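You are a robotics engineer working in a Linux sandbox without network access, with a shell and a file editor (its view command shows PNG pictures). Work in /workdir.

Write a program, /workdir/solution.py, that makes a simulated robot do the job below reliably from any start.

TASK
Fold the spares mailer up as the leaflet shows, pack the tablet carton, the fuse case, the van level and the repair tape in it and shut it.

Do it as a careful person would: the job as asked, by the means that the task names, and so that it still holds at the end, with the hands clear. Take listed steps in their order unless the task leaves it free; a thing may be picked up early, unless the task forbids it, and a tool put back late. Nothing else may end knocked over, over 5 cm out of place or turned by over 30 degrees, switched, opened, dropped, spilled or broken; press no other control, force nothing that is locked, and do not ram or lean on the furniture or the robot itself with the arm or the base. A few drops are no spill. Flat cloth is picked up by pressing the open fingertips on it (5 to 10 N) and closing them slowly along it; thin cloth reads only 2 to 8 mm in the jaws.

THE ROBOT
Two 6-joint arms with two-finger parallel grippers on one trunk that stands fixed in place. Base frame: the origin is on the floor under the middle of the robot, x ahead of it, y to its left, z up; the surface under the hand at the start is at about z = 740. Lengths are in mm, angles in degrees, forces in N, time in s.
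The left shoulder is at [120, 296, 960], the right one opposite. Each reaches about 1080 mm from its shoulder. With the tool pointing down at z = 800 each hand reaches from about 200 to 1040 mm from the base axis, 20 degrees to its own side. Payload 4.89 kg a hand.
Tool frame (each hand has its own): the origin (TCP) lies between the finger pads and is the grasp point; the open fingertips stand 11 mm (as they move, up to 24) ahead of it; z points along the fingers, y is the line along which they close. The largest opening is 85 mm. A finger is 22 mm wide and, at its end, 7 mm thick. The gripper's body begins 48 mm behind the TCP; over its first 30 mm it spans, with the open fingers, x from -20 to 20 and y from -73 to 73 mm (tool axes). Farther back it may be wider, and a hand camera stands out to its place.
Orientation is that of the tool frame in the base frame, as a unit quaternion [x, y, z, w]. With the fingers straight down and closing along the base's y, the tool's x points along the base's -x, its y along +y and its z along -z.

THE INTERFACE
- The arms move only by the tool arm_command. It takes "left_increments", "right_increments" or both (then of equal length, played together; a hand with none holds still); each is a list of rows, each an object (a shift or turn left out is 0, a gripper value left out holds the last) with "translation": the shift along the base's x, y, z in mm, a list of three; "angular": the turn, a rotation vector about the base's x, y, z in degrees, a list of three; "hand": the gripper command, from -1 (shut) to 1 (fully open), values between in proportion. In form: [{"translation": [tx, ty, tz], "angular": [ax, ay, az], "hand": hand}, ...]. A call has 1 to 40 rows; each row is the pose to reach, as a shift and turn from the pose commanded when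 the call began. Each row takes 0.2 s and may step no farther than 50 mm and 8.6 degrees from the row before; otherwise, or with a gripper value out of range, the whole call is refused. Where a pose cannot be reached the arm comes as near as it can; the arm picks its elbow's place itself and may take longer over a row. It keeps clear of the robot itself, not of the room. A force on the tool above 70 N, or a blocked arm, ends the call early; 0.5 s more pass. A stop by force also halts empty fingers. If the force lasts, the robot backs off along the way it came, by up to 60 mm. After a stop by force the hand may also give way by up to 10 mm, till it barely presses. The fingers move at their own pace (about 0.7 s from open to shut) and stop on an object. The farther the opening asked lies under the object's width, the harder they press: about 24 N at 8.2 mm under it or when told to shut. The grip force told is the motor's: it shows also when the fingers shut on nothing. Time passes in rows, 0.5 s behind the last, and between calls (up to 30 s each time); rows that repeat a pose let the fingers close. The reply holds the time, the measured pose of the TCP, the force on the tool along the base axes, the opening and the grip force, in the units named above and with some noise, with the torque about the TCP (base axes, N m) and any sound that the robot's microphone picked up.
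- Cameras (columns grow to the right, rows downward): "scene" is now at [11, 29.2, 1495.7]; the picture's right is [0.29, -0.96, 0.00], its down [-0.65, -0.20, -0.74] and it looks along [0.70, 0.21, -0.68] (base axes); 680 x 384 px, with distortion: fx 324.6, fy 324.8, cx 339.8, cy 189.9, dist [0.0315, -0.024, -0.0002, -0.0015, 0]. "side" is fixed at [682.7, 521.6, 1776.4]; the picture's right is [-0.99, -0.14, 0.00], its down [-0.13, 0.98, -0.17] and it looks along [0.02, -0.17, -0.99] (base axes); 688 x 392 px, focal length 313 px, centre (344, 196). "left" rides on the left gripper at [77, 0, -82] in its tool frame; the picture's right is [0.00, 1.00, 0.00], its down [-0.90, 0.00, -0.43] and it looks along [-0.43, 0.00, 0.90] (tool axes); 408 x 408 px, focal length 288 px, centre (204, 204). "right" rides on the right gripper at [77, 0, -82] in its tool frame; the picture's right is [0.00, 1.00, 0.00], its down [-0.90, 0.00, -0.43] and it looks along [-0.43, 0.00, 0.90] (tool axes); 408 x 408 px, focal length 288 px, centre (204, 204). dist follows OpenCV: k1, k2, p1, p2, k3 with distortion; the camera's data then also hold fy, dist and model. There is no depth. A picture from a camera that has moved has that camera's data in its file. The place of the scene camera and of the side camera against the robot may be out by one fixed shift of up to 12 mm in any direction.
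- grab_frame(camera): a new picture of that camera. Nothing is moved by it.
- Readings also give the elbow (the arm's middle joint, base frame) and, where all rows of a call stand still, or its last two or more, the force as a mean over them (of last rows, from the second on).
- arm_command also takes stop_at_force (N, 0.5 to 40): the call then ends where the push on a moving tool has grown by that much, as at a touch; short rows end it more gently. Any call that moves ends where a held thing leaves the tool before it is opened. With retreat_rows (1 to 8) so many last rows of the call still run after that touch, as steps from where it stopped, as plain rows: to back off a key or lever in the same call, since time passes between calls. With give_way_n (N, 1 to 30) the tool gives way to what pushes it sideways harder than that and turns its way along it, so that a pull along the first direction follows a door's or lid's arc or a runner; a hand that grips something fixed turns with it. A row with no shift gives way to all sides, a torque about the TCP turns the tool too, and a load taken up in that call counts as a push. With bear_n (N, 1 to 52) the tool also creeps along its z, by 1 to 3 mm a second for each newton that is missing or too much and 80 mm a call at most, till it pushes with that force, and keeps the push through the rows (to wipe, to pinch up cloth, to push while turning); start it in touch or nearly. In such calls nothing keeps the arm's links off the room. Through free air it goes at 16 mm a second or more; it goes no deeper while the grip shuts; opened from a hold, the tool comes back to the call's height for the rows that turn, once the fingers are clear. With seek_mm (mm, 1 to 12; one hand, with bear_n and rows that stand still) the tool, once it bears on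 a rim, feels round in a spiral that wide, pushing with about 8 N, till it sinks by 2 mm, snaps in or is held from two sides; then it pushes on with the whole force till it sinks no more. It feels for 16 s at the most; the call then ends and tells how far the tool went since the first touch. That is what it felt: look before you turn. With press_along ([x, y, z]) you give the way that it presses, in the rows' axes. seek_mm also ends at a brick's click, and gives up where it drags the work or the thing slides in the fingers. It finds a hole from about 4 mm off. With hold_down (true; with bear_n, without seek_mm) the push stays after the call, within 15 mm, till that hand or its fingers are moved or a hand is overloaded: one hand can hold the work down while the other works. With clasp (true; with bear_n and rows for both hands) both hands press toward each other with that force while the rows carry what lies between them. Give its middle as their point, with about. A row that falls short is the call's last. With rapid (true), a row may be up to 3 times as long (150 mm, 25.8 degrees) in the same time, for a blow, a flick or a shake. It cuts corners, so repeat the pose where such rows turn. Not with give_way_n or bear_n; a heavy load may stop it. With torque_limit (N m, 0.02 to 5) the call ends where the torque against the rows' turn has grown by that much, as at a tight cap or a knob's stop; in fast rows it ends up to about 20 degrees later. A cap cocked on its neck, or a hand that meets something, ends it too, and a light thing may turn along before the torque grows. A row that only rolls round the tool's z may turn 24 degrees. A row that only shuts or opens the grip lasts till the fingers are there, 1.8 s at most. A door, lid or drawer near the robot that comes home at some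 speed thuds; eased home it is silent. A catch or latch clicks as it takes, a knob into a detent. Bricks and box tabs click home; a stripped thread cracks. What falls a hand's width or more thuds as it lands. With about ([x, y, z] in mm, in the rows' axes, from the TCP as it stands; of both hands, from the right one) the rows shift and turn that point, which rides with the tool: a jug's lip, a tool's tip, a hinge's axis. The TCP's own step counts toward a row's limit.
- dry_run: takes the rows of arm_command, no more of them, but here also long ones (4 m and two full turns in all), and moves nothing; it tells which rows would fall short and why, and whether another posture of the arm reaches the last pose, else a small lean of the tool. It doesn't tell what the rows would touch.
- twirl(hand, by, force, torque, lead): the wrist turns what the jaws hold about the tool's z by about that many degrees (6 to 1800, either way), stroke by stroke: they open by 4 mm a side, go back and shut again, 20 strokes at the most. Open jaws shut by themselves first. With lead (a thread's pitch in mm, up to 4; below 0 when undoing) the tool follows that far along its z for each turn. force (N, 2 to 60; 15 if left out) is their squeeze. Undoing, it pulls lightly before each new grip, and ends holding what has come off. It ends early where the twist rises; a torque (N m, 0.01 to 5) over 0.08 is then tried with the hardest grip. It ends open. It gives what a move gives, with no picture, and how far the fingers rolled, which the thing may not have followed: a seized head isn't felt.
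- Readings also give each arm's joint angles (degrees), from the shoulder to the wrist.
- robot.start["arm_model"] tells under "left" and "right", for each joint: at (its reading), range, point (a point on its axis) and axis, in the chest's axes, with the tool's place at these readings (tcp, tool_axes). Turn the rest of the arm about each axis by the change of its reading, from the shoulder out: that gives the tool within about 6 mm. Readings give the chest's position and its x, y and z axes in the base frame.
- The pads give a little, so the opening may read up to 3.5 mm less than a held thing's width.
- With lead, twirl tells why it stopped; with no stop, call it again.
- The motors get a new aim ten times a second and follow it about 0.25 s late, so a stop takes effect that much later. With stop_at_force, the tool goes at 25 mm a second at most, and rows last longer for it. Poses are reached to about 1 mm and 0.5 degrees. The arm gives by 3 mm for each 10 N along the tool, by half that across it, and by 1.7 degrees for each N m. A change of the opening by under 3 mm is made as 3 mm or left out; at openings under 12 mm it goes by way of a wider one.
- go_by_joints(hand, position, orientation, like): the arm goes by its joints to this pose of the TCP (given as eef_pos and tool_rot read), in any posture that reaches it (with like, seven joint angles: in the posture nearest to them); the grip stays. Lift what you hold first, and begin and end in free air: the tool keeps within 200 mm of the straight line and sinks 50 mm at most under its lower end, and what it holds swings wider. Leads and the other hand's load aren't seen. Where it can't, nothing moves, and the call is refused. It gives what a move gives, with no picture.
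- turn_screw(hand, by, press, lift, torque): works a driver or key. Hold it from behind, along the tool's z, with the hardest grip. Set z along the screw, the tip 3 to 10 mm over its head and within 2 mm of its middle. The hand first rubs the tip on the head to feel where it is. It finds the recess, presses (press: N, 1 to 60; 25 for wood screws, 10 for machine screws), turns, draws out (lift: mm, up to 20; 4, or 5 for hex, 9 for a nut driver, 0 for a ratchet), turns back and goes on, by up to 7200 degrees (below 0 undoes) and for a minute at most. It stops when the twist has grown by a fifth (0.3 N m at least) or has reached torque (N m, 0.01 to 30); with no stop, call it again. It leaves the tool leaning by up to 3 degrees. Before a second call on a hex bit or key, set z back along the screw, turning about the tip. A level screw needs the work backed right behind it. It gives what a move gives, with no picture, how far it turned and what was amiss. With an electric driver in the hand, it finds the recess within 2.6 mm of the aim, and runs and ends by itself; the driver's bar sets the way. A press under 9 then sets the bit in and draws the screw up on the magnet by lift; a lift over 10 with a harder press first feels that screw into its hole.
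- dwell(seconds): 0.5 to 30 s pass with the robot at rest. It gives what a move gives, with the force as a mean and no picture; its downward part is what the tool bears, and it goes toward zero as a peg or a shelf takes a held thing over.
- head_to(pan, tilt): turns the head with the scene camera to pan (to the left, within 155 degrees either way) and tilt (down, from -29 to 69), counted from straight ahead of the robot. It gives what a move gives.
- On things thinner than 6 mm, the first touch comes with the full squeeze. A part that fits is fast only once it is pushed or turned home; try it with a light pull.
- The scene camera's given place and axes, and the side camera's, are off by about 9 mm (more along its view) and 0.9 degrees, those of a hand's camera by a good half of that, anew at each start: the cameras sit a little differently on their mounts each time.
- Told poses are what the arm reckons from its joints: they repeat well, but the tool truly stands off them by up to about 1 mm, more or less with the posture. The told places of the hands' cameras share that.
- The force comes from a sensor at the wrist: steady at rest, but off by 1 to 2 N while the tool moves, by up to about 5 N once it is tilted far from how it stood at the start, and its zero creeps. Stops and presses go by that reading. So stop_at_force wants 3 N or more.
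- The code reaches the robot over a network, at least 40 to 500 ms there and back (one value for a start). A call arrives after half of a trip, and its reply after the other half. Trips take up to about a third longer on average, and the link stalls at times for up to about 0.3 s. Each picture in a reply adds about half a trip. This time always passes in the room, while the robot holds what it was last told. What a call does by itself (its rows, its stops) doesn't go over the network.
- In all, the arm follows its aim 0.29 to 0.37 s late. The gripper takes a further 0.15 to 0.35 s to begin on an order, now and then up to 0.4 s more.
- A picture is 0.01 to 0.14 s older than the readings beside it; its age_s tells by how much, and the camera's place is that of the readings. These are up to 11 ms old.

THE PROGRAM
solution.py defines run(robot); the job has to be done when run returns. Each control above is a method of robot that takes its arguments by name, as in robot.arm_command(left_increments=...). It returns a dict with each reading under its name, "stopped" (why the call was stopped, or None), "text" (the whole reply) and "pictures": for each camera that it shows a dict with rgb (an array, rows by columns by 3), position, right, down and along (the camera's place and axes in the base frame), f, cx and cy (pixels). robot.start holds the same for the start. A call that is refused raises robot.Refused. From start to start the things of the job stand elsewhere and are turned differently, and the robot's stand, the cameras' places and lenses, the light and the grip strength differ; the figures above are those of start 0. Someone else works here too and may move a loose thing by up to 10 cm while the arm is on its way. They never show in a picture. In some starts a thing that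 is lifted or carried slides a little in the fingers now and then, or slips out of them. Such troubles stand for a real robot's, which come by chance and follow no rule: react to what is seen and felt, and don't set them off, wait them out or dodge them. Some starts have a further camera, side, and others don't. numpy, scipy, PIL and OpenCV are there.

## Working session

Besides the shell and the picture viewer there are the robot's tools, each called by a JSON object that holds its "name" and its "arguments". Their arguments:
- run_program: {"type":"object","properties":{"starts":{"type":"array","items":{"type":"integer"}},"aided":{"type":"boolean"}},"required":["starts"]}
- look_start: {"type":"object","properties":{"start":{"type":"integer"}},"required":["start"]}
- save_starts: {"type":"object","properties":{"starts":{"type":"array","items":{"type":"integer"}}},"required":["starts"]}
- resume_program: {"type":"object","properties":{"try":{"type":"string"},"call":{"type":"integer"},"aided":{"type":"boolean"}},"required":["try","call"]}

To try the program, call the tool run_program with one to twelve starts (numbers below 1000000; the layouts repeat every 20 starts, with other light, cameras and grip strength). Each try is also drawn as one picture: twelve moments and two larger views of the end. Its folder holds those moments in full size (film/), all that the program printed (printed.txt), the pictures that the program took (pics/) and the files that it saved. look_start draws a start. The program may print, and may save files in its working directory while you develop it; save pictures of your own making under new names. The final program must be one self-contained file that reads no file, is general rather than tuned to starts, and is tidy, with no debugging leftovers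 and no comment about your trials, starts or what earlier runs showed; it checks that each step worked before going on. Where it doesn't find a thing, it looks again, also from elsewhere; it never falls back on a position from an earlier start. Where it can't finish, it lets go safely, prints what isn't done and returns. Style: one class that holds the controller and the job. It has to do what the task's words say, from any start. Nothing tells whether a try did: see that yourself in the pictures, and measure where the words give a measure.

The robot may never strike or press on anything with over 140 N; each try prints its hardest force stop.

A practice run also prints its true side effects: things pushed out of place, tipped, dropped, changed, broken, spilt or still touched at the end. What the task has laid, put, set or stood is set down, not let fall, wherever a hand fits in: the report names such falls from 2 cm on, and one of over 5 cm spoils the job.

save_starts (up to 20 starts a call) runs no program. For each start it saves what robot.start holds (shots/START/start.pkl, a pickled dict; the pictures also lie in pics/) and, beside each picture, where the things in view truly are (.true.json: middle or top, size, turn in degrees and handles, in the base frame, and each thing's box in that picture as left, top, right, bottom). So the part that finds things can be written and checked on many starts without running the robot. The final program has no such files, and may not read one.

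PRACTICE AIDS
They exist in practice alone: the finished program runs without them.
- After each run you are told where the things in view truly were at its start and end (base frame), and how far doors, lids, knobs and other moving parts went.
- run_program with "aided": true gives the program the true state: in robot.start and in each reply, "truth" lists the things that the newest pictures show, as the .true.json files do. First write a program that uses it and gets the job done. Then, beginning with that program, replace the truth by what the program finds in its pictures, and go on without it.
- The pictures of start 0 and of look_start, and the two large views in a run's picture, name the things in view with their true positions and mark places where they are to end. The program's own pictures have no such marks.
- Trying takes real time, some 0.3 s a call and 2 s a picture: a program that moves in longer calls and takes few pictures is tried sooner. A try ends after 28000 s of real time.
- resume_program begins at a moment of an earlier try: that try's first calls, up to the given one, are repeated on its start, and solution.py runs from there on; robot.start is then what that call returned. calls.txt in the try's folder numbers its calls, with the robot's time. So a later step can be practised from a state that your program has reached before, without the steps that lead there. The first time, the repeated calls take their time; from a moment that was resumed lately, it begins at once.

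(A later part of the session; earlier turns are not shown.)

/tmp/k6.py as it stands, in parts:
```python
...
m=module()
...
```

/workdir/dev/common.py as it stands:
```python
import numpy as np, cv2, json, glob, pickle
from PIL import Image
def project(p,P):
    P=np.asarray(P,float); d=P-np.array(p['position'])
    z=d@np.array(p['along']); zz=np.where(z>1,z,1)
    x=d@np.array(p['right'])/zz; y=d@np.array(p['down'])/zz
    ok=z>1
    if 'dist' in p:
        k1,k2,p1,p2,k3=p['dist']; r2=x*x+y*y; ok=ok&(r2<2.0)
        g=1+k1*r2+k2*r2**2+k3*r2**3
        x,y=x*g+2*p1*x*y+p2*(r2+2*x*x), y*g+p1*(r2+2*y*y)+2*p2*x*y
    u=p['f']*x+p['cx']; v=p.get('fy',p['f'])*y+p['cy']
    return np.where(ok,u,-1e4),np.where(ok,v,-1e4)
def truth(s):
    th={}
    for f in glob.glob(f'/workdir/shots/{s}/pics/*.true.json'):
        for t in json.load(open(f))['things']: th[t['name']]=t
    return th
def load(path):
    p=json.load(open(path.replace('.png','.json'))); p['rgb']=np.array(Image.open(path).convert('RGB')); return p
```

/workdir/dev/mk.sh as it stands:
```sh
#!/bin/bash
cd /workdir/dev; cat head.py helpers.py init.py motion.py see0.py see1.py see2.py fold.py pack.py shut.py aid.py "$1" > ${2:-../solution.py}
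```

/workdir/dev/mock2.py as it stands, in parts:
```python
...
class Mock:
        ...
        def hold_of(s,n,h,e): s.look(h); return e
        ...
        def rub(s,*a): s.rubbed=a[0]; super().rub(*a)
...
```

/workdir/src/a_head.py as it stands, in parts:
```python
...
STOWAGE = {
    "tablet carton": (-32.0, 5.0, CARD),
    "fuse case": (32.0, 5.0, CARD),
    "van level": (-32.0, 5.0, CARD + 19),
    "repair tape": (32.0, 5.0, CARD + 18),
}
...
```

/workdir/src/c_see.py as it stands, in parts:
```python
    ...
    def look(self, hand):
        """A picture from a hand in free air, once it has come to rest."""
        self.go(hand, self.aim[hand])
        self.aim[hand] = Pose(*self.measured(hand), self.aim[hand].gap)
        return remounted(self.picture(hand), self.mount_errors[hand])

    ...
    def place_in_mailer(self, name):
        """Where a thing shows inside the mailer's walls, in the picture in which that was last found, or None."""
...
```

```bash
cd /workdir; cat src/f_shut.py; cat src/final.sh src/mk.sh dev/mall.sh; cat dev/mock2.py
```

```text
    # ------------------------------------------------------------------ shutting

    def fold_tuck_flap(self):
        """The left hand holds the lid by its edge while the right one sweeps the tuck flap past square."""
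        def on_lid(back, pace=FAST):
            return drawn_back(self.tip((-77, LID_PLANE, 106), (cosd(25), 0, -sind(25)), UP, 60.0, pace), back)

        def on_flap(angle, pace=SLOW):
            y, z = 40 * vec(-sind(angle), cosd(angle)) + 1.5 * vec(cosd(angle), sind(angle))
            y += np.interp(angle, (0, 50, 75, 105), (12, 7, 7, -7))
            return self.tip((-35, LID_PLANE + y, 169.2 + z), -UP, (1, 0, 0), pace=pace)

        self.locate(-1)
        self.go("left", self.leaning(-1, (-200, 0, 210), 45, 60.0), on_lid(100), on_lid(100), on_lid(0, BRISK))
        self.pinch("left", "lid")
        self.locate(1)
        for deepest in (108, 116, 124):
            start = on_flap(-20, BRISK)
            self.go("right", self.leaning(1, (60, -20, 270), 0, x=(1, -1, 0)), *[shifted(start, UP * 55, pace=FAST)] * 3,
                    start, *map(on_flap, np.linspace(-20, deepest, 15)))
            self.wait(4)
            self.go("right", on_flap(85), on_flap(60), shifted(on_flap(60), UP * 70, pace=BRISK), self.leaning(1, (60, -20, 270), 0, x=(1, -1, 0)))
            self.check_pinch("left", "lid")
            self.angles["tuck"] = 56.0
            self.locate(1, self.top_view(1))
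            self.angles["tuck"] = self.crease_angle("tuck", 0, 90)
            if self.angles["tuck"] > 44:
                self.let_go(-1)
                return
        raise RuntimeError("the tuck flap will not stay bent")

    def crease_wing(self, side, deepest):
        """Folds a wing of the upright lid forward with one finger, and then squeezes it toward the lid."""
        flat = vec(side, 0, 0)
        z, x = unit(-flat - UP), unit(UP - flat)

        def at(angle, pace):
            clear = 1.5 + max(13.5 * cosd(angle) - 7 * sind(angle), 6.3 * cosd(angle), 0)
            ahead, out = 30 * sind(angle) - clear * cosd(angle), 30 * cosd(angle) + clear * sind(angle)
            gap = max(ahead + np.interp(angle, (110, 145), (17, 1.5)), 14 if angle < 90 else 0)
            return self.open_tips(vec(side * (87 + out), LID_PLANE - ahead + gap / 2, 106) - x * 11, z, x, gap, pace)

        start = at(-30, BRISK)
        self.go(HAND[side], self.leaning(side, (side * 200, 30, 190), 45, x=x), *[drawn_back(start, 70, pace=FAST)] * 3,
                start, *[at(angle, SLOW) for angle in np.linspace(-30, deepest, 20)])
        self.wait(4)
        back = [at(angle, BRISK) for angle in np.arange(deepest - 18, deepest / 2, -18)]
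        self.go(HAND[side], *back, drawn_back(back[-1], 60, pace=BRISK), self.lookout(side))

    def fold_wing(self, side):
        """The other hand holds the front wall while this one creases a wing of the lid till it stays square."""
        wing = HAND[side] + " wing"
        self.pinch_front_wall(-side, 30.0, 5, 31)
        self.go(HAND[-side], shifted(self.aim[HAND[-side]], -UP * 4, pace=SLOW))
        self.locate(side)
        for deepest in (160, 164, 168):
            self.crease_wing(side, deepest)
            self.angles[wing] = 90.0
            self.locate(side, self.top_view(side))
            if self.crease_angle(wing, 0, 120) >= 80:
                self.let_go(-side)
                return
        raise RuntimeError(f"the {wing} will not stay in")

    def lid_pose(self, elevation, lean, gap, pace=SLOW):
        """The right hand with one finger on the lid, near its edge, and the other before the tuck flap."""
        outward, normal = vec(0, -cosd(elevation), sind(elevation)), vec(0, sind(elevation), cosd(elevation))
        touch = vec(0, 59, 59.8) + 84 * outward + 1.5 * normal
        middle = touch - gap / 2 * vec(0, cosd(lean), sind(lean))
        return self.open_tips(middle, (0, sind(lean), -cosd(lean)), (1, 0, 0), gap, pace)

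    def measure_lid(self, view):
        """Measures the lid's angle, beginning with whichever fits best of a few, from upright to shut."""
        shapes = [{"lid": lid, "tuck": tuck} for lid, tuck in ((0, 58), (28, 66), (54, 72), (72, 88), (90, 88))]
        self.locate(1, view, shapes)
        # The rim of the open tray looks much like a shut lid, but the contents show.
        if self.angles["lid"] > 60 and any(self.place_in_mailer(name) is not None for name in ITEMS):
            self.track(self.view, shapes[:3])
        self.angles["lid"] = self.crease_angle("lid", max(0, self.angles["lid"] - 16), min(94, self.angles["lid"] + 16))

    def tuck_flap_in(self, start):
        """Brings the lid down from this elevation with the tuck flap held in, so that it passes behind the front wall."""
        def holding(elevation, gap=32.0):
            return self.lid_pose(elevation, min(62 - elevation, 22 + elevation / 2), gap)

        wide = shifted(self.lid_pose(start + 2, 60 - start, 66.0, BRISK), self.along(0, 10 * sind(start), 10 * cosd(start) - 3))
        # Bent well past what it needs, the flap afterwards resists too little to push the mailer back.
        self.go("right", *[drawn_back(wide, 70, pace=FAST)] * 3, wide, wide,
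                *[holding(start - 3, gap) for gap in (*np.linspace(66, 21, 13), 21, 21, 21)])
        self.go("right", *map(holding, np.arange(start - 4, 33, -2)), holding(min(32, start - 4)))
        if self.go("right", *map(holding, np.arange(min(32, start - 4), 15, -2)), stop_at_force=9):
            raise RuntimeError("the tuck flap has met the front wall")
        self.go("right", *[self.lid_pose(15, lean, gap) for lean, gap in np.linspace((30, 32), (0, 66), 9)])

    def shut_lid(self):
        """Tucks the flap in, presses the lid home and looks whether it stays."""
        self.park("left")
        if self.angles["lid"]:
            self.measure_lid(self.lookout(1))
        else:
            self.locate(1)
        start, self.angles["lid"] = 90 - self.angles["lid"], 90.0
        if 25 < start < 70:
            # Under a lid that is partly down, a push on the flap would slide the mailer back.
            backstop = self.tip((-10, 68, 35), (1, -1, -1.9), (-1, 0, 0), pace=SLOW)
            self.travel("left", shifted(backstop, self.along(-30, 45, 50), pace=FAST))
            self.go("left", shifted(backstop, self.along(0, 12, 0), pace=BRISK), backstop)
        self.go("right", self.leaning(1, (120, 40, 260), 20, x=(1, 0, 0)))
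        if start > 25:
            self.tuck_flap_in(start)
        else:
            self.go("right", *[self.lid_pose(start + 15, 0, 66.0, FAST)] * 2)
        self.go("right", *[self.lid_pose(e, 0, 66.0, 5.0) for e in (14, 8, 3)])
        self.go("right", shifted(self.aim["right"], -UP * 12, pace=3.0), stop_at_force=15)
        self.wait(3)
        self.go("right", shifted(self.aim["right"], UP * 30, pace=SLOW), self.lookout(1))
        self.park("left")
        self.wait(3)
        for view in (self.lookout, self.top_view):
            self.measure_lid(view(1))
            if self.angles["lid"] < 86:
                raise RuntimeError("the lid will not stay shut")

    def shut(self):
        self.insist(self.fold_tuck_flap)
        for side in (-1, 1):
            self.insist(self.fold_wing, side, tries=2)
        self.insist(self.shut_lid)

    # ------------------------------------------------------------------ the job

    def free_hands(self):
        for hand in SIDE:
            with suppress(RuntimeError):
                self.back_off(hand)

    def insist(self, step, *arguments, tries=4):
        """Runs a step; after a mishap both hands let go and the step begins anew."""
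        for _ in range(tries - 1):
            try:
                return step(*arguments)
            except RuntimeError as mishap:
                print(f"Trying again: {mishap}.")
                self.free_hands()
        return step(*arguments)

    def run(self):
        stages = [("finding the things", self.survey), ("folding the mailer", self.fold),
                  ("packing it", self.pack), ("shutting it", self.shut)]
        try:
            while stages:
                stages[0][1]()
                del stages[0]
            print("The mailer is folded, packed and shut.")
        except (RuntimeError, self.robot.Refused) as mishap:
            print(f"Stopped: {mishap}.  Not done: {', '.join(name for name, _ in stages)}.")
        try:
            self.free_hands()
            for hand in SIDE:
                self.park(hand)
        except (RuntimeError, self.robot.Refused) as mishap:
            print(f"The hands could not be drawn back all the way: {mishap}.")


def run(robot):
    MailerJob(robot).run()
#!/bin/bash
cd /workdir/src; cat a_head.py b_motion.py c_see.py d_items.py e_fold.py f_shut.py > ../solution.py
python3 - <<'PY'
import ast,re
s=open('/workdir/solution.py').read(); t=ast.parse(s)
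names=[n.name for n in ast.walk(t) if isinstance(n,(ast.FunctionDef,ast.ClassDef))]
for n in t.body:
    if isinstance(n,ast.Assign):
        for x in ast.walk(n.targets[0]):
            if isinstance(x,ast.Name): names.append(x.id)
    if isinstance(n,(ast.Import,ast.ImportFrom)): names+=[a.asname or a.name for a in n.names]
print('unused:',[n for n in names if len(re.findall(r'\b'+n+r'\b',s))<2])
print('lines',s.count('\n'),'longest',max(map(len,s.split('\n'))),'truth' in s,'open(' in s)
PY
#!/bin/bash
# mk.sh [extra runner]  -> dev build in ../solution.py
cd /workdir/src; cat a_head.py b_motion.py c_see.py d_items.py e_fold.py f_shut.py dev.py $1 > ${2:-../solution.py}
(python3 mock2.py 1 0 1 2 3 4 5 6 7 8 9 > /tmp/m1.txt 2>&1) & python3 mock2.py 1 10 11 12 13 14 15 16 17 18 19 > /tmp/m2.txt 2>&1; wait; cat /tmp/m1.txt /tmp/m2.txt | grep -v "The mailer is folded" | cut -c1-300
import sys,pickle,importlib.util,numpy as np,glob,os
sys.path.insert(0,'/workdir/dev')
from geo import Arm,gripper,pdist,Rot,A,rz,unit
from common import truth,load as loadpic
from mock import old,segd
from scipy.spatial import cKDTree as K
MOD=[]
class Mock:
    class Refused(Exception): pass
    def __init__(s,n,verbose=1):
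        s.start=pickle.load(open(f'/workdir/shots/{n}/start.pkl','rb')); s.T=truth(n); s.no=n; s.v=verbose; s.start.pop('truth',0)
        s.arm={h:Arm(h,s.start) for h in('left','right')}; s.q={h:a.q0.copy() for h,a in s.arm.items()}
        s.cmd={h:a.fk(a.q0)[:2] for h,a in s.arm.items()}; s.g={h:85. for h in s.arm}; s.t=0; s.job=None; s.n=0; s.pics=0
    def leaflet(s):
        j=s.job; P=j.fixtures.data[:-1]; P=P[:len(P)//5]; u=(P-j.corner[:2])@j.edge[:2]; v=(P-j.corner[:2])@j.inward[:2]
        k=(v>330)&(u<1150); v0=np.percentile(v[k],1); k&=v<v0+50; u0,u1=u[k].min(),u[k].max()
        if s.v>1: print('   leaflet u %.0f %.0f v %.0f'%(u0,u1,v0))
        a,b=np.meshgrid(np.linspace(u0,u0+430,43),np.linspace(0,1,34)); a=a.ravel()[:,None]; b=b.ravel()[:,None]
        s.leaf=K(j.corner+a*j.edge+(v0+135*b)*j.inward+b*A(0,0,265))
        if 'leaflet' in s.T:
            L=s.T['leaflet']; a,b=np.meshgrid(np.linspace(-210,210,43),np.linspace(0,1,34)); s.leaf=K(A(*L['centre'][:2],740)+np.c_[a.ravel(),-96+135*b.ravel(),265*b.ravel()]@rz(L['yaw']).T)
    def state(s,stopped=None):
        o={'t':s.t,'stopped':stopped,'text':'','pictures':{}}
        for h in s.arm:
            p,R=s.cmd[h]; o[h+'_eef_pos']=list(p); o[h+'_tool_rot']=list(Rot.from_matrix(R).as_quat()); o[h+'_grip_width']=round(max(s.g[h],2.5),1); o[h+'_wrist_force']=[0,0,0]; o[h+'_grasp_force']=20
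        return o
    def arm_command(s,left_increments=None,right_increments=None,**kw):
        s.n+=1; inc={h:r for h,r in(('left',left_increments),('right',right_increments)) if r}; N=len(next(iter(inc.values()))); assert N<=40 and all(len(r)==N for r in inc.values())
        base=dict(s.cmd); msg={}; touch={}; stop=None; j=s.job
        f=sys._getframe(); names=[]
        while f:
            if f.f_code.co_filename.endswith('sol.py') and f.f_code.co_name not in('call','move','go','run','jaws','f','insist','<genexpr>'): names.append(f'{f.f_code.co_name}:{f.f_lineno}')
            f=f.f_back
        nm=' '.join(names)
        if 'stop_at_force' in kw and not nm.startswith('pick'): N=max(1,N-3); stop=f'stopped in row {N}: as much as was asked'
        def worst(k,v,i):
            if k not in msg or v<msg[k][0]: msg[k]=(round(float(v),1),i)
        for i in range(N):
            for h,r in inc.items():
                p=base[h][0]+r[i]['translation']; R=Rot.from_rotvec(r[i]['angular'],degrees=True).as_matrix()@base[h][1]
                dp=np.linalg.norm(p-s.cmd[h][0]); da=np.linalg.norm(Rot.from_matrix(R@s.cmd[h][1].T).as_rotvec(degrees=True))
                assert dp<=50 and da<=8.6,(dp,da,names)
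                q,e=s.arm[h].ik(p,R,s.q[h]); dq=abs(q-s.q[h]).max(); s.q[h]=q; s.cmd[h]=(p,R); s.g[h]=(r[i]['hand']+1)*42.5
                if e>1: worst(h+' IK',-e,i)
                if dq>25: worst(h+' jump',-dq,i)
                m=np.minimum(q-s.arm[h].lim[:,0],s.arm[h].lim[:,1]-q)
                if m.min()<6: worst(f'{h} limit{m.argmin()}',m.min(),i)
                if abs(np.sin(np.radians(q[4])))<.2: worst(h+' sing',abs(np.sin(np.radians(q[4])))*57,i)
                sp=MOD[0].spare_reach(h,MOD[0].Pose(p,R))
                if sp<15 and np.linalg.norm(p[:2]-MOD[0].ARM_AXIS[h])<750: worst(h+' BODY',sp,i)
                H=gripper(s.g[h])@R.T+p
                if j.corner is not None:
                    low=H[H[:,2]<746]
                    if len(low):
                        low=low[j.inside_table(low)>-5]
                        if len(low) and low[:,2].min()<741 and 'rub' not in nm: worst(h+' table',low[:,2].min()-740,i)
                    low=H[H[:,2]<775]
                    if len(low) and j.items:
                        d=np.hypot(np.maximum(j.gaps(low,j.handling).min(0),0),np.maximum(low[:,2]-759,0)).min()
                        if d<10: worst(h+' item',d,i)
                    if s.v>1 and j.origin is not None:
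                        L=(H-j.origin)@rz(j.yaw); L=L[(L[:,2]<235)&(abs(L[:,0])<235)&(L[:,1]>-130)&(L[:,1]<290)]
                        if len(L):
                            for k,d in pdist(L,{old(k):v for k,v in j.angles.items()}).items():
                                if d<4: touch.setdefault(h[0]+':'+k,[]).append(i)
            C={h:s.arm[h].capsules(s.q[h]) for h in s.arm}
            d=min(segd(a,b,c,e)-r1-r2 for a,b,r1 in C['left'][2:] for c,e,r2 in C['right'][2:])
            if d<25: worst('arms',d,i)
            if np.linalg.norm(s.cmd['left'][0]-s.cmd['right'][0])<320:
                Hs=[gripper(s.g[h])[::5]@s.cmd[h][1].T+s.cmd[h][0] for h in s.arm]; d=K(Hs[0]).query(Hs[1],distance_upper_bound=30)[0].min()
                if d<20: worst('hands',d,i)
            for h in inc:
                for a,b,r in C[h][2:5]:
                    z=min(a[2],b[2])-r-740
                    if z<20: worst(h+' wristlow',z,i)
                    for w in a+(b-a)*np.linspace(0,1,5)[:,None]:
                        if w[0]-r<100 and abs(w[1])-r<150: worst(h+' trunk',w[0]-r,i)
                if j.corner is not None:
                    G=gripper(s.g[h])[::7]
                    P=np.vstack([np.c_[a+(b-a)*np.linspace(0,1,10)[:,None],np.full(10,r)] for a,b,r in C[h][2:]]+[np.c_[G@s.cmd[h][1].T+s.cmd[h][0],np.zeros(len(G))]])
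                    d=(s.leaf.query(P[:,:3],distance_upper_bound=120)[0]-P[:,3]).min()
                    if d<15: worst(h+' leaflet',d,i)
                    if j.origin is not None and j.angles['back'] and not j.angles['lid'] and 'raise_back' not in nm and 'shut_lid' not in nm:
                        Q=np.vstack([np.c_[a+(b-a)*np.linspace(0,1,10)[:,None],np.full(10,r+5)] for a,b,r in C[h][1:5]]); L=(Q[:,:3]-j.origin)@rz(j.yaw)
                        d=min((np.linalg.norm(np.maximum(abs(L-c)-e,0),axis=1)-Q[:,3]).min() for c,e in((A(0,58,110),A(84,4,111)),(A(0,58,110),A(135,4,53)),(A(0,0,30),A(100,58,30))))
                        if d<6.5: worst(h+' armbox',d,i)
                    d=(j.depth-(P[:,:3]-j.corner)@j.inward-P[:,3]).min()
                    if d<15: worst(h+' wall',d,i)
        s.t+=N*.2+.9
        touch={k:v for k,v in touch.items() if s.v>2 or not any(w in names[0] for w in('roll_side','fold_ear','_front_wall','raise_back','rub','fetch_blank','latch','crease_wing','fold_tuck','shut_lid','pinch'))}
        if s.v and (msg or touch): print('      call',s.n,N,names[:3],msg,{k:(v[0],v[-1]) for k,v in touch.items()})
        return s.state(stop)
    def grab_frame(s,camera):
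        s.t+=.4; s.pics+=1; return {'pictures':{camera:s.start['pictures'][camera]},'text':''}
    def head_to(s,**k): s.t+=1.5; return s.state()
    def dwell(s,seconds): s.t+=seconds+.4; return s.state()
def module():
    out=f'/tmp/{os.getpid()}sol.py'; os.system(f'/workdir/src/mk.sh "" {out}')
    sp=importlib.util.spec_from_file_location('solution',out); m=importlib.util.module_from_spec(sp); sp.loader.exec_module(m); m.MOCK=True; MOD.append(m); return m
def table(j,shot):
    n=j.robot.no; F=glob.glob(f'/workdir/runs/*_start*/survey.pkl'); F=[f for f in F if int(f.split('start')[1].split('/')[0])%20==n]
    if F:
        d=pickle.load(open(sorted(F)[-1],'rb')); j.corner,j.edge,j.inward,j.depth,j.fixtures=d['corner'],d['edge'],d['inward'],d['depth'],K(d['fixtures'])
    else:
        if os.path.exists(f'/workdir/runs/021_start{n+20}'):
            import data; shot=data.pic([x for x in data.shots(f'021_start{n+20}') if x['camera']=='scene'][0])
        type(j).__mro__[-2].find_table(j,shot)
    j.robot.leaflet()
if __name__=='__main__':
    m=module(); v=int(sys.argv[1]); os.system('/workdir/src/mk.sh "" /tmp/sol.py')
    class J(m.MailerJob):
        def __init__(s,r): super().__init__(r); r.job=s; s.held={}; s.handling=None
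        def mount_error(s,*a): return np.zeros(6)
        def refine_edge(s,*a): pass
        def find_table(s,shot): table(s,shot)
        def draw_nearer(s,n):
            r=super().draw_nearer(n); c=s.items[n][0]
            if r: s.items[n]=(c+30*m.heading(m.homeward(s.rubbed,c)),s.items[n][1]); out.append('drag '+s.rubbed[0]+' '+m.short(n))
            return r
        def search_mailer(s,*a): M=s.robot.T['spares mailer']; return A(*M['centre'][:2],740),M['yaw']
        def track(s,shot,shapes=0):
            s.view=shot
            if shapes and len(shapes)>1: s.angles.update(shapes[-1])
            return True
        def crease_angle(s,n,*a): return s.angles[n]
        def spot_item(s,shot,n,*a): t=s.robot.T[n]; return A(*t['centre'][:2],740),t['yaw']
        def sight(s,*a): return True
        def hold_of(s,n,h,e): s.look(h); return e
        def lies_in_mailer(s,n): s.inn=not getattr(s,'inn',True); return s.inn and bool(s.items)
        def holds(s,h): return True
        def jaws(s,h,g): s.held[h]=False; super().jaws(h,g)
        def pinch(s,h,w): s.jaws(h,0.); s.held[h]=True
        def pinches(s,h): return s.held.get(h)
        def opening(s,h): return 9.5 if s.aim[h].gap==0 else super().opening(h) if hasattr(s,'held') else 85
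        def latch_side_wall(s,side): s.held[m.HAND[side]]=True; super().latch_side_wall(side)
        def take_readings(s,r): s.readings=r; s.clicks=2
        def look_at_item(s,n,h): s.handling=n; super().look_at_item(n,h)
        def park(s,h): super().park(h)
        def fold_ear(s,*a): s.handling=None; super().fold_ear(*a)
        def pick(s,n,h,packing=False):
            g=super().pick(n,h,packing); s.last='%s%.0f/c%.0f'%(h[0],np.degrees(np.arccos(-g.pose.R[2,2])),g.cost)
            if packing and g.cost>10: out.append(f'pack {m.short(n)} {s.last}')
            return g
        def set_aside(s,n):
            super().set_aside(n); out.append(f'{m.short(n)} {s.last}->{s.items[n][0][:2].astype(int)}'); s.robot.spots[n]=s.items[n]
        def find_blank(s): s.handling=None; super().find_blank()
        def rub(s,*a): s.rubbed=a[0]; super().rub(*a)
        def twist(s,a):
            s.rubbed=0; super().twist(a)
            if s.rubbed: out.append('twist %.0f clear %.0f'%(a,s.clearance(m.swept([(s.origin,s.yaw)]))))
        def slide(s,a):
            s.rubbed=0; super().slide(a)
            if s.rubbed: out.append("slide %.0f,%.0f clear %.0f"%(a@s.inward,a@s.edge,s.clearance(m.swept([(s.origin,s.yaw)]))))
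        def turn_front_wall(s,a,b,c,**k):
            if b==90 and a<90: out.append('route %.0f %s'%(s.clearance(m.swept(s.route())),s.workplace[:2].astype(int)))
            super().turn_front_wall(a,b,c,**k)
    J.opening=lambda s,h:(9.5 if s.aim[h].gap==0 else s.readings[h+'_grip_width']) if hasattr(s,'held') else 85
    for n in sys.argv[2:]:
        r=Mock(int(n),v); print('== start',n); out=[]; r.spots={}; j=J(r); j.run(); print('  ',', '.join(out),'| t',round(r.t))
```

```bash
cd /workdir/dev; python3 - <<'E'
s=open('mock2.py').read()
s=s.replace("""        def hold_of(s,n,h,e): s.look(h); return e
        def lies_in_mailer(s,n): s.inn=not getattr(s,'inn',True); return s.inn and bool(s.items)
""","""        def place_in_mailer(s,n):
            if not s.items: return None
            s.inn=getattr(s,'inn',{}); k=s.inn[n]=s.inn.get(n,0)+1
            off=[(20,-25),(-20,25),(20,25),(-20,-25),(50*-np.sign(m.STOWAGE[n][0]),0)][(s.robot.no+len(n))%5]
            return None if k==1 else A(*m.STOWAGE[n][:2])+A(*off)*(k==2)*int(os.environ.get('NUDGE',0))
""")
s=s.replace("def rub(s,*a): s.rubbed=a[0]; super().rub(*a)","def rub(s,*a,**k): s.rubbed=a[0]; super().rub(*a,**k)")
open('mock2.py','w').write(s)
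E
time bash mall.sh | head -120
```

```text
== start 0
      call 131 17 ['steps:1316', 'latch_side_wall:1327', 'fold_side_wall:1367'] {'right table': (-3.0, 6)} {}
      call 140 17 ['steps:1316', 'latch_side_wall:1327', 'fold_side_wall:1367'] {'right table': (-3.0, 6)} {}
      call 149 17 ['steps:1316', 'latch_side_wall:1327', 'fold_side_wall:1367'] {'right table': (-3.0, 6)} {}
Trying again: the right wall did not latch.
      call 164 17 ['steps:1316', 'latch_side_wall:1327', 'fold_side_wall:1367'] {'right table': (-3.0, 6)} {}
      call 173 17 ['steps:1316', 'latch_side_wall:1327', 'fold_side_wall:1367'] {'right table': (-3.0, 6)} {}
      call 182 17 ['steps:1316', 'latch_side_wall:1327', 'fold_side_wall:1367'] {'right table': (-3.0, 6)} {}
Trying again: the right wall did not latch.
      call 197 17 ['steps:1316', 'latch_side_wall:1327', 'fold_side_wall:1367'] {'right table': (-3.0, 6)} {}
      call 206 17 ['steps:1316', 'latch_side_wall:1327', 'fold_side_wall:1367'] {'right table': (-3.0, 6)} {}
      call 215 17 ['steps:1316', 'latch_side_wall:1327', 'fold_side_wall:1367'] {'right table': (-3.0, 6)} {}
Trying again: the right wall did not latch.
      call 230 17 ['steps:1316', 'latch_side_wall:1327', 'fold_side_wall:1367'] {'right table': (-3.0, 6)} {}
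      call 239 17 ['steps:1316', 'latch_side_wall:1327', 'fold_side_wall:1367'] {'right table': (-3.0, 6)} {}
      call 248 17 ['steps:1316', 'latch_side_wall:1327', 'fold_side_wall:1367'] {'right table': (-3.0, 6)} {}
Stopped: the right wall did not latch.  Not done: folding the mailer, packing it, shutting it.
   vl r0/c0->[ 740 -170], rt r0/c0->[ 670 -260], slide -76,-0 clear 28, route 61 [490  60], tc l43/c79->[670 290] | t 678
== start 1
      call 144 17 ['steps:1316', 'latch_side_wall:1327', 'fold_side_wall:1367'] {'right table': (-3.0, 6)} {}
      call 153 17 ['steps:1316', 'latch_side_wall:1327', 'fold_side_wall:1367'] {'right table': (-3.0, 6)} {}
      call 162 17 ['steps:1316', 'latch_side_wall:1327', 'fold_side_wall:1367'] {'right table': (-3.0, 6)} {}
Trying again: the right wall did not latch.
      call 177 17 ['steps:1316', 'latch_side_wall:1327', 'fold_side_wall:1367'] {'right table': (-3.0, 6)} {}
      call 186 17 ['steps:1316', 'latch_side_wall:1327', 'fold_side_wall:1367'] {'right table': (-3.0, 6)} {}
      call 195 17 ['steps:1316', 'latch_side_wall:1327', 'fold_side_wall:1367'] {'right table': (-3.0, 6)} {}
Trying again: the right wall did not latch.
      call 210 17 ['steps:1316', 'latch_side_wall:1327', 'fold_side_wall:1367'] {'right table': (-3.0, 6)} {}
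      call 219 17 ['steps:1316', 'latch_side_wall:1327', 'fold_side_wall:1367'] {'right table': (-3.0, 6)} {}
      call 228 17 ['steps:1316', 'latch_side_wall:1327', 'fold_side_wall:1367'] {'right table': (-3.0, 6)} {}
Trying again: the right wall did not latch.
      call 243 17 ['steps:1316', 'latch_side_wall:1327', 'fold_side_wall:1367'] {'right table': (-3.0, 6)} {}
      call 252 17 ['steps:1316', 'latch_side_wall:1327', 'fold_side_wall:1367'] {'right table': (-3.0, 6)} {}
      call 261 17 ['steps:1316', 'latch_side_wall:1327', 'fold_side_wall:1367'] {'right table': (-3.0, 6)} {}
Stopped: the right wall did not latch.  Not done: folding the mailer, packing it, shutting it.
   vl r0/c0->[ 690 -230], rt r0/c0->[ 800 -230], slide -80,0 clear 96, route 31 [500  10], fc l37/c43->[680 240], tc l12/c18->[790 180] | t 706
== start 2
      call 158 17 ['steps:1316', 'latch_side_wall:1327', 'fold_side_wall:1367'] {'right table': (-3.0, 6)} {}
      call 167 17 ['steps:1316', 'latch_side_wall:1327', 'fold_side_wall:1367'] {'right table': (-3.0, 6)} {}
      call 176 17 ['steps:1316', 'latch_side_wall:1327', 'fold_side_wall:1367'] {'right table': (-3.0, 6)} {}
Trying again: the right wall did not latch.
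      call 191 17 ['steps:1316', 'latch_side_wall:1327', 'fold_side_wall:1367'] {'right table': (-3.0, 6)} {}
      call 200 17 ['steps:1316', 'latch_side_wall:1327', 'fold_side_wall:1367'] {'right table': (-3.0, 6)} {}
      call 209 17 ['steps:1316', 'latch_side_wall:1327', 'fold_side_wall:1367'] {'right table': (-3.0, 6)} {}
Trying again: the right wall did not latch.
      call 224 17 ['steps:1316', 'latch_side_wall:1327', 'fold_side_wall:1367'] {'right table': (-3.0, 6)} {}
      call 233 17 ['steps:1316', 'latch_side_wall:1327', 'fold_side_wall:1367'] {'right table': (-3.0, 6)} {}
      call 242 17 ['steps:1316', 'latch_side_wall:1327', 'fold_side_wall:1367'] {'right table': (-3.0, 6)} {}
Trying again: the right wall did not latch.
      call 257 17 ['steps:1316', 'latch_side_wall:1327', 'fold_side_wall:1367'] {'right table': (-3.0, 6)} {}
      call 266 17 ['steps:1316', 'latch_side_wall:1327', 'fold_side_wall:1367'] {'right table': (-3.0, 6)} {}
      call 275 17 ['steps:1316', 'latch_side_wall:1327', 'fold_side_wall:1367'] {'right table': (-3.0, 6)} {}
Stopped: the right wall did not latch.  Not done: folding the mailer, packing it, shutting it.
   vl r0/c0->[ 740 -170], rt r0/c0->[ 680 -270], slide -81,0 clear 154, route 70 [500  50], drag l tc, drag l tc, tc l37/c82->[680 280], fc l22/c28->[790 220] | t 735
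== start 3
      call 158 17 ['steps:1316', 'latch_side_wall:1327', 'fold_side_wall:1367'] {'right table': (-3.0, 6)} {}
      call 167 17 ['steps:1316', 'latch_side_wall:1327', 'fold_side_wall:1367'] {'right table': (-3.0, 6)} {}
      call 176 17 ['steps:1316', 'latch_side_wall:1327', 'fold_side_wall:1367'] {'right table': (-3.0, 6)} {}
Trying again: the right wall did not latch.
      call 191 17 ['steps:1316', 'latch_side_wall:1327', 'fold_side_wall:1367'] {'right table': (-3.0, 6)} {}
      call 200 17 ['steps:1316', 'latch_side_wall:1327', 'fold_side_wall:1367'] {'right table': (-3.0, 6)} {}
      call 209 17 ['steps:1316', 'latch_side_wall:1327', 'fold_side_wall:1367'] {'right table': (-3.0, 6)} {}
Trying again: the right wall did not latch.
      call 224 17 ['steps:1316', 'latch_side_wall:1327', 'fold_side_wall:1367'] {'right table': (-3.0, 6)} {}
      call 233 17 ['steps:1316', 'latch_side_wall:1327', 'fold_side_wall:1367'] {'right table': (-3.0, 6)} {}
      call 242 17 ['steps:1316', 'latch_side_wall:1327', 'fold_side_wall:1367'] {'right table': (-3.0, 6)} {}
Trying again: the right wall did not latch.
      call 257 17 ['steps:1316', 'latch_side_wall:1327', 'fold_side_wall:1367'] {'right table': (-3.0, 6)} {}
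      call 266 17 ['steps:1316', 'latch_side_wall:1327', 'fold_side_wall:1367'] {'right table': (-3.0, 6)} {}
      call 275 17 ['steps:1316', 'latch_side_wall:1327', 'fold_side_wall:1367'] {'right table': (-3.0, 6)} {}
Stopped: the right wall did not latch.  Not done: folding the mailer, packing it, shutting it.
   fc l0/c0->[ 670 -160], vl r0/c0->[ 780 -120], rt r0/c0->[ 750 -230], twist -19 clear 34, slide -119,65 clear 110, slide -48,25 clear 118, route 59 [490  70], tc l37/c58->[670 300] | t 744
== start 4
      call 123 28 ['fold_ear:1217', 'fold_side_wall:1361', 'fold_right_side:1394'] {'right leaflet': (13.7, 6)} {}
      call 133 17 ['steps:1316', 'latch_side_wall:1327', 'fold_side_wall:1367'] {'right table': (-3.0, 6)} {}
      call 142 17 ['steps:1316', 'latch_side_wall:1327', 'fold_side_wall:1367'] {'right table': (-3.0, 6)} {}
      call 151 17 ['steps:1316', 'latch_side_wall:1327', 'fold_side_wall:1367'] {'right table': (-3.0, 6)} {}
Trying again: the right wall did not latch.
      call 166 17 ['steps:1316', 'latch_side_wall:1327', 'fold_side_wall:1367'] {'right table': (-3.0, 6)} {}
      call 175 17 ['steps:1316', 'latch_side_wall:1327', 'fold_side_wall:1367'] {'right table': (-3.0, 6)} {}
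      call 184 17 ['steps:1316', 'latch_side_wall:1327', 'fold_side_wall:1367'] {'right table': (-3.0, 6)} {}
Trying again: the right wall did not latch.
      call 199 17 ['steps:1316', 'latch_side_wall:1327', 'fold_side_wall:1367'] {'right table': (-3.0, 6)} {}
      call 208 17 ['steps:1316', 'latch_side_wall:1327', 'fold_side_wall:1367'] {'right table': (-3.0, 6)} {}
      call 217 17 ['steps:1316', 'latch_side_wall:1327', 'fold_side_wall:1367'] {'right table': (-3.0, 6)} {}
Trying again: the right wall did not latch.
      call 232 17 ['steps:1316', 'latch_side_wall:1327', 'fold_side_wall:1367'] {'right table': (-3.0, 6)} {}
      call 241 17 ['steps:1316', 'latch_side_wall:1327', 'fold_side_wall:1367'] {'right table': (-3.0, 6)} {}
      call 250 17 ['steps:1316', 'latch_side_wall:1327', 'fold_side_wall:1367'] {'right table': (-3.0, 6)} {}
Stopped: the right wall did not latch.  Not done: folding the mailer, packing it, shutting it.
   vl l0/c0->[270 -30], slide -84,-0 clear 22, route 34 [440 100], tc l43/c49->[800 190], fc l37/c37->[760 -50] | t 693
== start 5
      call 138 17 ['steps:1316', 'latch_side_wall:1327', 'fold_side_wall:1367'] {'right table': (-3.0, 6)} {}
      call 147 17 ['steps:1316', 'latch_side_wall:1327', 'fold_side_wall:1367'] {'right table': (-3.0, 6)} {}
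      call 156 17 ['steps:1316', 'latch_side_wall:1327', 'fold_side_wall:1367'] {'right table': (-3.0, 6)} {}
Trying again: the right wall did not latch.
      call 171 17 ['steps:1316', 'latch_side_wall:1327', 'fold_side_wall:1367'] {'right table': (-3.0, 6)} {}
      call 180 17 ['steps:1316', 'latch_side_wall:1327', 'fold_side_wall:1367'] {'right table': (-3.0, 6)} {}
      call 189 17 ['steps:1316', 'latch_side_wall:1327', 'fold_side_wall:1367'] {'right table': (-3.0, 6)} {}
Trying again: the right wall did not latch.
      call 204 17 ['steps:1316', 'latch_side_wall:1327', 'fold_side_wall:1367'] {'right table': (-3.0, 6)} {}
      call 213 17 ['steps:1316', 'latch_side_wall:1327', 'fold_side_wall:1367'] {'right table': (-3.0, 6)} {}
      call 222 17 ['steps:1316', 'latch_side_wall:1327', 'fold_side_wall:1367'] {'right table': (-3.0, 6)} {}
Trying again: the right wall did not latch.
      call 237 17 ['steps:1316', 'latch_side_wall:1327', 'fold_side_wall:1367'] {'right table': (-3.0, 6)} {}
      call 246 17 ['steps:1316', 'latch_side_wall:1327', 'fold_side_wall:1367'] {'right table': (-3.0, 6)} {}
      call 255 17 ['steps:1316', 'latch_side_wall:1327', 'fold_side_wall:1367'] {'right table': (-3.0, 6)} {}
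Stopped: the right wall did not latch.  Not done: folding the mailer, packing it, shutting it.
   vl r0/c0->[ 740 -170], slide -115,-0 clear 95, slide -35,-0 clear 126, route 42 [490  60], tc l12/c18->[670 290], fc l43/c64->[840 180] | t 694
== start 6
      call 94 2 ['travel:445', 'pick:904', 'set_aside:1005'] {'right leaflet': (5.6, 1)} {}
      call 95 2 ['pick:905', 'set_aside:1005', 'bring_nearer:1036'] {'right leaflet': (-4.5, 1)} {}
      call 96 1 ['look:506', 'pick:907', 'set_aside:1005'] {'right leaflet': (-4.5, 0)} {}
      call 97 4 ['pick:915', 'set_aside:1005', 'bring_nearer:1036'] {'right leaflet': (-18.4, 3)} {}
      call 98 1 ['pick:917', 'set_aside:1005', 'bring_nearer:1036'] {'right leaflet': (-18.4, 0)} {}
      call 99 3 ['pick:918', 'set_aside:1005', 'bring_nearer:1036'] {'right leaflet': (-13.9, 0)} {}
      call 100 9 ['haul:935', 'set_aside:1008', 'bring_nearer:1036'] {'right leaflet': (-9.3, 1)} {}
      call 148 17 ['steps:1316', 'latch_side_wall:1327', 'fold_side_wall:1367'] {'right table': (-3.0, 6)} {}
      call 157 17 ['steps:1316', 'latch_side_wall:1327', 'fold_side_wall:1367'] {'right table': (-3.0, 6)} {}
      call 166 17 ['steps:1316', 'latch_side_wall:1327', 'fold_side_wall:1367'] {'right table': (-3.0, 6)} {}
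real	0m58.020s
user	1m52.720s
sys	0m0.215s
```

```bash
cd /workdir/dev; sed -i 's/s.held\[m.HAND\[side\]\]=True; super().latch_side_wall(side)/s.held[m.HAND[side]]=True; return super().latch_side_wall(side)/' mock2.py; NUDGE=1 bash mall.sh | grep -v "latch_side_wall" | head -120
```

```text
== start 0
Trying again: the tuck flap has met the front wall.
      call 305 6 ['back_off:460', 'free_hands:1547', 'shut:1540'] {'right trunk': (79.1, 5)} {}
      call 306 18 ['travel:445', 'locate:693', 'measure_lid:1487'] {'right trunk': (79.1, 0)} {}
   vl r0/c0->[ 740 -170], rt r0/c0->[ 670 -260], slide -76,-0 clear 28, route 61 [490  60], tc l43/c79->[670 290] | t 827
== start 1
Trying again: the tuck flap has met the front wall.
      call 318 6 ['back_off:460', 'free_hands:1547', 'shut:1540'] {'right trunk': (82.0, 5)} {}
      call 319 18 ['travel:445', 'locate:693', 'measure_lid:1487'] {'right trunk': (82.0, 0)} {}
   vl r0/c0->[ 690 -230], rt r0/c0->[ 800 -230], slide -80,0 clear 96, route 31 [500  10], fc l37/c43->[680 240], tc l12/c18->[790 180] | t 850
== start 2
Trying again: the tuck flap has met the front wall.
      call 332 6 ['back_off:460', 'free_hands:1547', 'shut:1540'] {'right trunk': (86.5, 5)} {}
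      call 333 18 ['travel:445', 'locate:693', 'measure_lid:1487'] {'right trunk': (86.5, 0)} {}
   vl r0/c0->[ 740 -170], rt r0/c0->[ 680 -270], slide -81,0 clear 154, route 70 [500  50], drag l tc, drag l tc, tc l37/c82->[680 280], fc l22/c28->[790 220] | t 879
== start 3
Trying again: the tuck flap has met the front wall.
      call 332 6 ['back_off:460', 'free_hands:1547', 'shut:1540'] {'right trunk': (80.3, 5)} {}
      call 333 18 ['travel:445', 'locate:693', 'measure_lid:1487'] {'right trunk': (80.3, 1)} {}
   fc l0/c0->[ 670 -160], vl r0/c0->[ 780 -120], rt r0/c0->[ 750 -230], twist -19 clear 34, slide -119,65 clear 110, slide -48,25 clear 118, route 59 [490  70], tc l37/c58->[670 300] | t 891
== start 4
      call 123 28 ['fold_ear:1217', 'fold_side_wall:1361', 'fold_right_side:1394'] {'right leaflet': (13.7, 6)} {}
      call 168 7 ['haul:935', 'carry_in:1055', 'stow:1068'] {'left BODY': (9.4, 5)} {}
      call 169 10 ['carry_in:1056', 'stow:1068', 'pack:1082'] {'left BODY': (14.8, 0)} {}
      call 210 14 ['travel:445', 'watch:519', 'look_at_item:764'] {'right wall': (10.9, 10)} {}
Trying again: the tuck flap has met the front wall.
      call 306 6 ['back_off:460', 'free_hands:1547', 'shut:1540'] {'right trunk': (41.9, 5)} {}
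      call 307 18 ['travel:445', 'locate:693', 'measure_lid:1487'] {'right trunk': (41.9, 0)} {}
   vl l0/c0->[270 -30], slide -84,-0 clear 22, route 34 [440 100], tc l43/c49->[800 190], fc l37/c37->[760 -50] | t 841
== start 5
Trying again: the tuck flap has met the front wall.
      call 312 6 ['back_off:460', 'free_hands:1547', 'shut:1540'] {'right trunk': (79.2, 5)} {}
      call 313 18 ['travel:445', 'locate:693', 'measure_lid:1487'] {'right trunk': (79.2, 1)} {}
   vl r0/c0->[ 740 -170], slide -115,-0 clear 95, slide -35,-0 clear 126, route 42 [490  60], tc l12/c18->[670 290], fc l43/c64->[840 180] | t 841
== start 6
      call 94 2 ['travel:445', 'pick:904', 'set_aside:1005'] {'right leaflet': (5.6, 1)} {}
      call 95 2 ['pick:905', 'set_aside:1005', 'bring_nearer:1036'] {'right leaflet': (-4.5, 1)} {}
      call 96 1 ['look:506', 'pick:907', 'set_aside:1005'] {'right leaflet': (-4.5, 0)} {}
      call 97 4 ['pick:915', 'set_aside:1005', 'bring_nearer:1036'] {'right leaflet': (-18.4, 3)} {}
      call 98 1 ['pick:917', 'set_aside:1005', 'bring_nearer:1036'] {'right leaflet': (-18.4, 0)} {}
      call 99 3 ['pick:918', 'set_aside:1005', 'bring_nearer:1036'] {'right leaflet': (-13.9, 0)} {}
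      call 100 9 ['haul:935', 'set_aside:1008', 'bring_nearer:1036'] {'right leaflet': (-9.3, 1)} {}
Trying again: the tuck flap has met the front wall.
   vl l0/c0->[310  50], rt l0/c0->[320 -60], slide -65,-0 clear 62, route 51 [520  70], tc r30/c133->[820 -90], fc l43/c73->[880 170] | t 880
== start 7
Trying again: the tuck flap has met the front wall.
      call 325 6 ['back_off:460', 'free_hands:1547', 'shut:1540'] {'right trunk': (92.8, 5)} {}
      call 326 18 ['travel:445', 'locate:693', 'measure_lid:1487'] {'right trunk': (92.8, 0)} {}
   fc l0/c0->[ 690 -200], vl r0/c0->[ 790 -160], rt r0/c0->[ 770 -270], slide -106,-0 clear 111, slide -26,-0 clear 122, route 58 [510  30], tc l37/c82->[690 260] | t 870
== start 8
Trying again: the tuck flap has met the front wall.
      call 327 6 ['back_off:460', 'free_hands:1547', 'shut:1540'] {'right trunk': (85.4, 5)} {}
      call 328 18 ['travel:445', 'locate:693', 'measure_lid:1487'] {'right trunk': (85.4, 0)} {}
   vl r0/c0->[ 730 -190], rt r0/c0->[ 720 -300], slide -168,0 clear 54, slide -88,0 clear 104, route 77 [500  40], tc l22/c22->[680 270], fc l22/c28->[790 210] | t 875
== start 9
      call 116 4 ['pick:915', 'set_aside:1005', 'bring_nearer:1036'] {'right leaflet': (8.0, 3)} {}
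      call 117 1 ['pick:917', 'set_aside:1005', 'bring_nearer:1036'] {'right leaflet': (8.0, 0)} {}
      call 118 3 ['pick:918', 'set_aside:1005', 'bring_nearer:1036'] {'right leaflet': (12.1, 0)} {}
      call 119 16 ['haul:935', 'set_aside:1008', 'bring_nearer:1036'] {'right leaflet': (-0.5, 7)} {}
      call 209 4 ['pick:915', 'carry_in:1047', 'stow:1068'] {'right leaflet': (13.1, 3)} {}
      call 210 1 ['pick:917', 'carry_in:1047', 'stow:1068'] {'right leaflet': (13.1, 0)} {}
      call 229 13 ['travel:445', 'watch:519', 'look_at_item:764'] {'right wall': (11.5, 8)} {}
Trying again: the tuck flap has met the front wall.
   tc l12/c18->[310  80], vl l0/c0->[320 -40], rt l0/c0->[ 390 -120], twist 39 clear 158, slide -33,-0 clear 170, route 44 [520 100], fc r43/c137->[810 -80] | t 871
== start 10
Trying again: the tuck flap has met the front wall.
      call 334 6 ['back_off:460', 'free_hands:1547', 'shut:1540'] {'right trunk': (78.1, 5)} {}
      call 335 18 ['travel:445', 'locate:693', 'measure_lid:1487'] {'right trunk': (78.1, 0)} {}
   vl r0/c0->[ 740 -170], slide -142,20 clear 44, slide -63,10 clear 42, rt r12/c12->[ 690 -270], route 60 [490  50], fc l12/c12->[670 280], drag l tc, tc l30/c81->[780 220] | t 886
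== start 11
Trying again: the tuck flap has met the front wall.
      call 318 6 ['back_off:460', 'free_hands:1547', 'shut:1540'] {'right trunk': (86.5, 5)} {}
      call 319 18 ['travel:445', 'locate:693', 'measure_lid:1487'] {'right trunk': (86.5, 1)} {}
   vl r0/c0->[ 740 -170], rt r0/c0->[ 690 -270], slide -77,5 clear 22, route 71 [500  50], tc l0/c0->[680 280], fc l37/c58->[850 170] | t 850
== start 12
Trying again: the tuck flap has met the front wall.
   vl r0/c0->[ 720 -290], slide -79,0 clear 80, route 43 [540 -60], rt r12/c12->[ 830 -230], fc l30/c36->[740 170], tc l22/c28->[840 100] | t 848
== start 13
Trying again: the tuck flap has met the front wall.
      call 318 6 ['back_off:460', 'free_hands:1547', 'shut:1540'] {'right trunk': (92.9, 5)} {}
      call 319 18 ['travel:445', 'locate:693', 'measure_lid:1487'] {'right trunk': (92.9, 1)} {}
   vl r0/c0->[ 710 -210], rt r0/c0->[ 810 -180], slide -59,-0 clear 109, route 59 [510  30], fc l37/c43->[690 260], tc l37/c67->[860 170] | t 853
== start 14
      call 36 11 ['travel:445', 'pick:904', 'set_aside:1005'] {'left limit2': (5.6, 10)} {}
Trying again: the tuck flap has met the front wall.
      call 340 6 ['back_off:460', 'free_hands:1547', 'shut:1540'] {'right trunk': (86.6, 5)} {}
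      call 341 18 ['travel:445', 'locate:693', 'measure_lid:1487'] {'right trunk': (86.6, 0)} {}
   tc l0/c0->[ 650 -250], vl r0/c0->[ 760 -210], rt r0/c0->[ 770 -310], twist 45 clear 111, twist 40 clear 37, slide -124,0 clear 117, slide -44,-0 clear 249, route 50 [500  50], fc l43/c79->[680 280] | t 919
== start 15
Trying again: the tuck flap has met the front wall.
      call 318 6 ['back_off:460', 'free_hands:1547', 'shut:1540'] {'right trunk': (84.3, 5)} {}
      call 319 18 ['travel:445', 'locate:693', 'measure_lid:1487'] {'right trunk': (84.3, 0)} {}
   vl r0/c0->[ 720 -200], rt r0/c0->[ 810 -130], slide -88,0 clear 133, route 57 [500  30], tc l43/c84->[680 260], fc l30/c60->[790 200] | t 857
== start 16
Trying again: the tuck flap has met the front wall.
      call 325 6 ['back_off:460', 'free_hands:1547', 'shut:1540'] {'right trunk': (80.2, 5)} {}
      call 326 18 ['travel:445', 'locate:693', 'measure_lid:1487'] {'right trunk': (80.2, 0)} {}
   fc l12/c12->[ 670 -160], vl r0/c0->[ 780 -120], rt r0/c0->[ 670 -280], slide -133,-0 clear 85, slide -53,-0 clear 98, route 59 [490  70], tc l43/c49->[670 300] | t 871
== start 17
Trying again: the tuck flap has met the front wall.
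      call 325 6 ['back_off:460', 'free_hands:1547', 'shut:1540'] {'right trunk': (92.8, 5)} {}
      call 326 18 ['travel:445', 'locate:693', 'measure_lid:1487'] {'right trunk': (92.8, 1)} {}
   fc l12/c12->[ 690 -200], vl r0/c0->[ 780 -260], rt r0/c0->[ 780 -360], slide -96,-0 clear 99, slide -16,-0 clear 99, route 58 [510  30], tc l22/c22->[690 260] | t 867
== start 18
Trying again: the tuck flap has met the front wall.
      call 332 6 ['back_off:460', 'free_hands:1547', 'shut:1540'] {'right trunk': (84.3, 5)} {}
      call 333 18 ['travel:445', 'locate:693', 'measure_lid:1487'] {'right trunk': (84.3, 0)} {}
   vl r0/c0->[ 680 -270], rt r0/c0->[ 780 -220], slide -179,-0 clear 59, slide -99,-0 clear 95, slide -19,-0 clear 104, route 89 [500  30], fc l0/c6->[680 260], tc l30/c36->[790 200] | t 878
== start 19
Trying again: the tuck flap has met the front wall.
      call 325 6 ['back_off:460', 'free_hands:1547', 'shut:1540'] {'right trunk': (79.2, 5)} {}
      call 326 18 ['travel:445', 'locate:693', 'measure_lid:1487'] {'right trunk': (79.3, 1)} {}
   fc l12/c42->[ 670 -170], vl r0/c0->[ 760 -220], rt r0/c0->[ 770 -320], slide -100,75 clear 88, slide -36,30 clear 63, route 52 [490  60], tc l22/c28->[670 290] | t 871
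```

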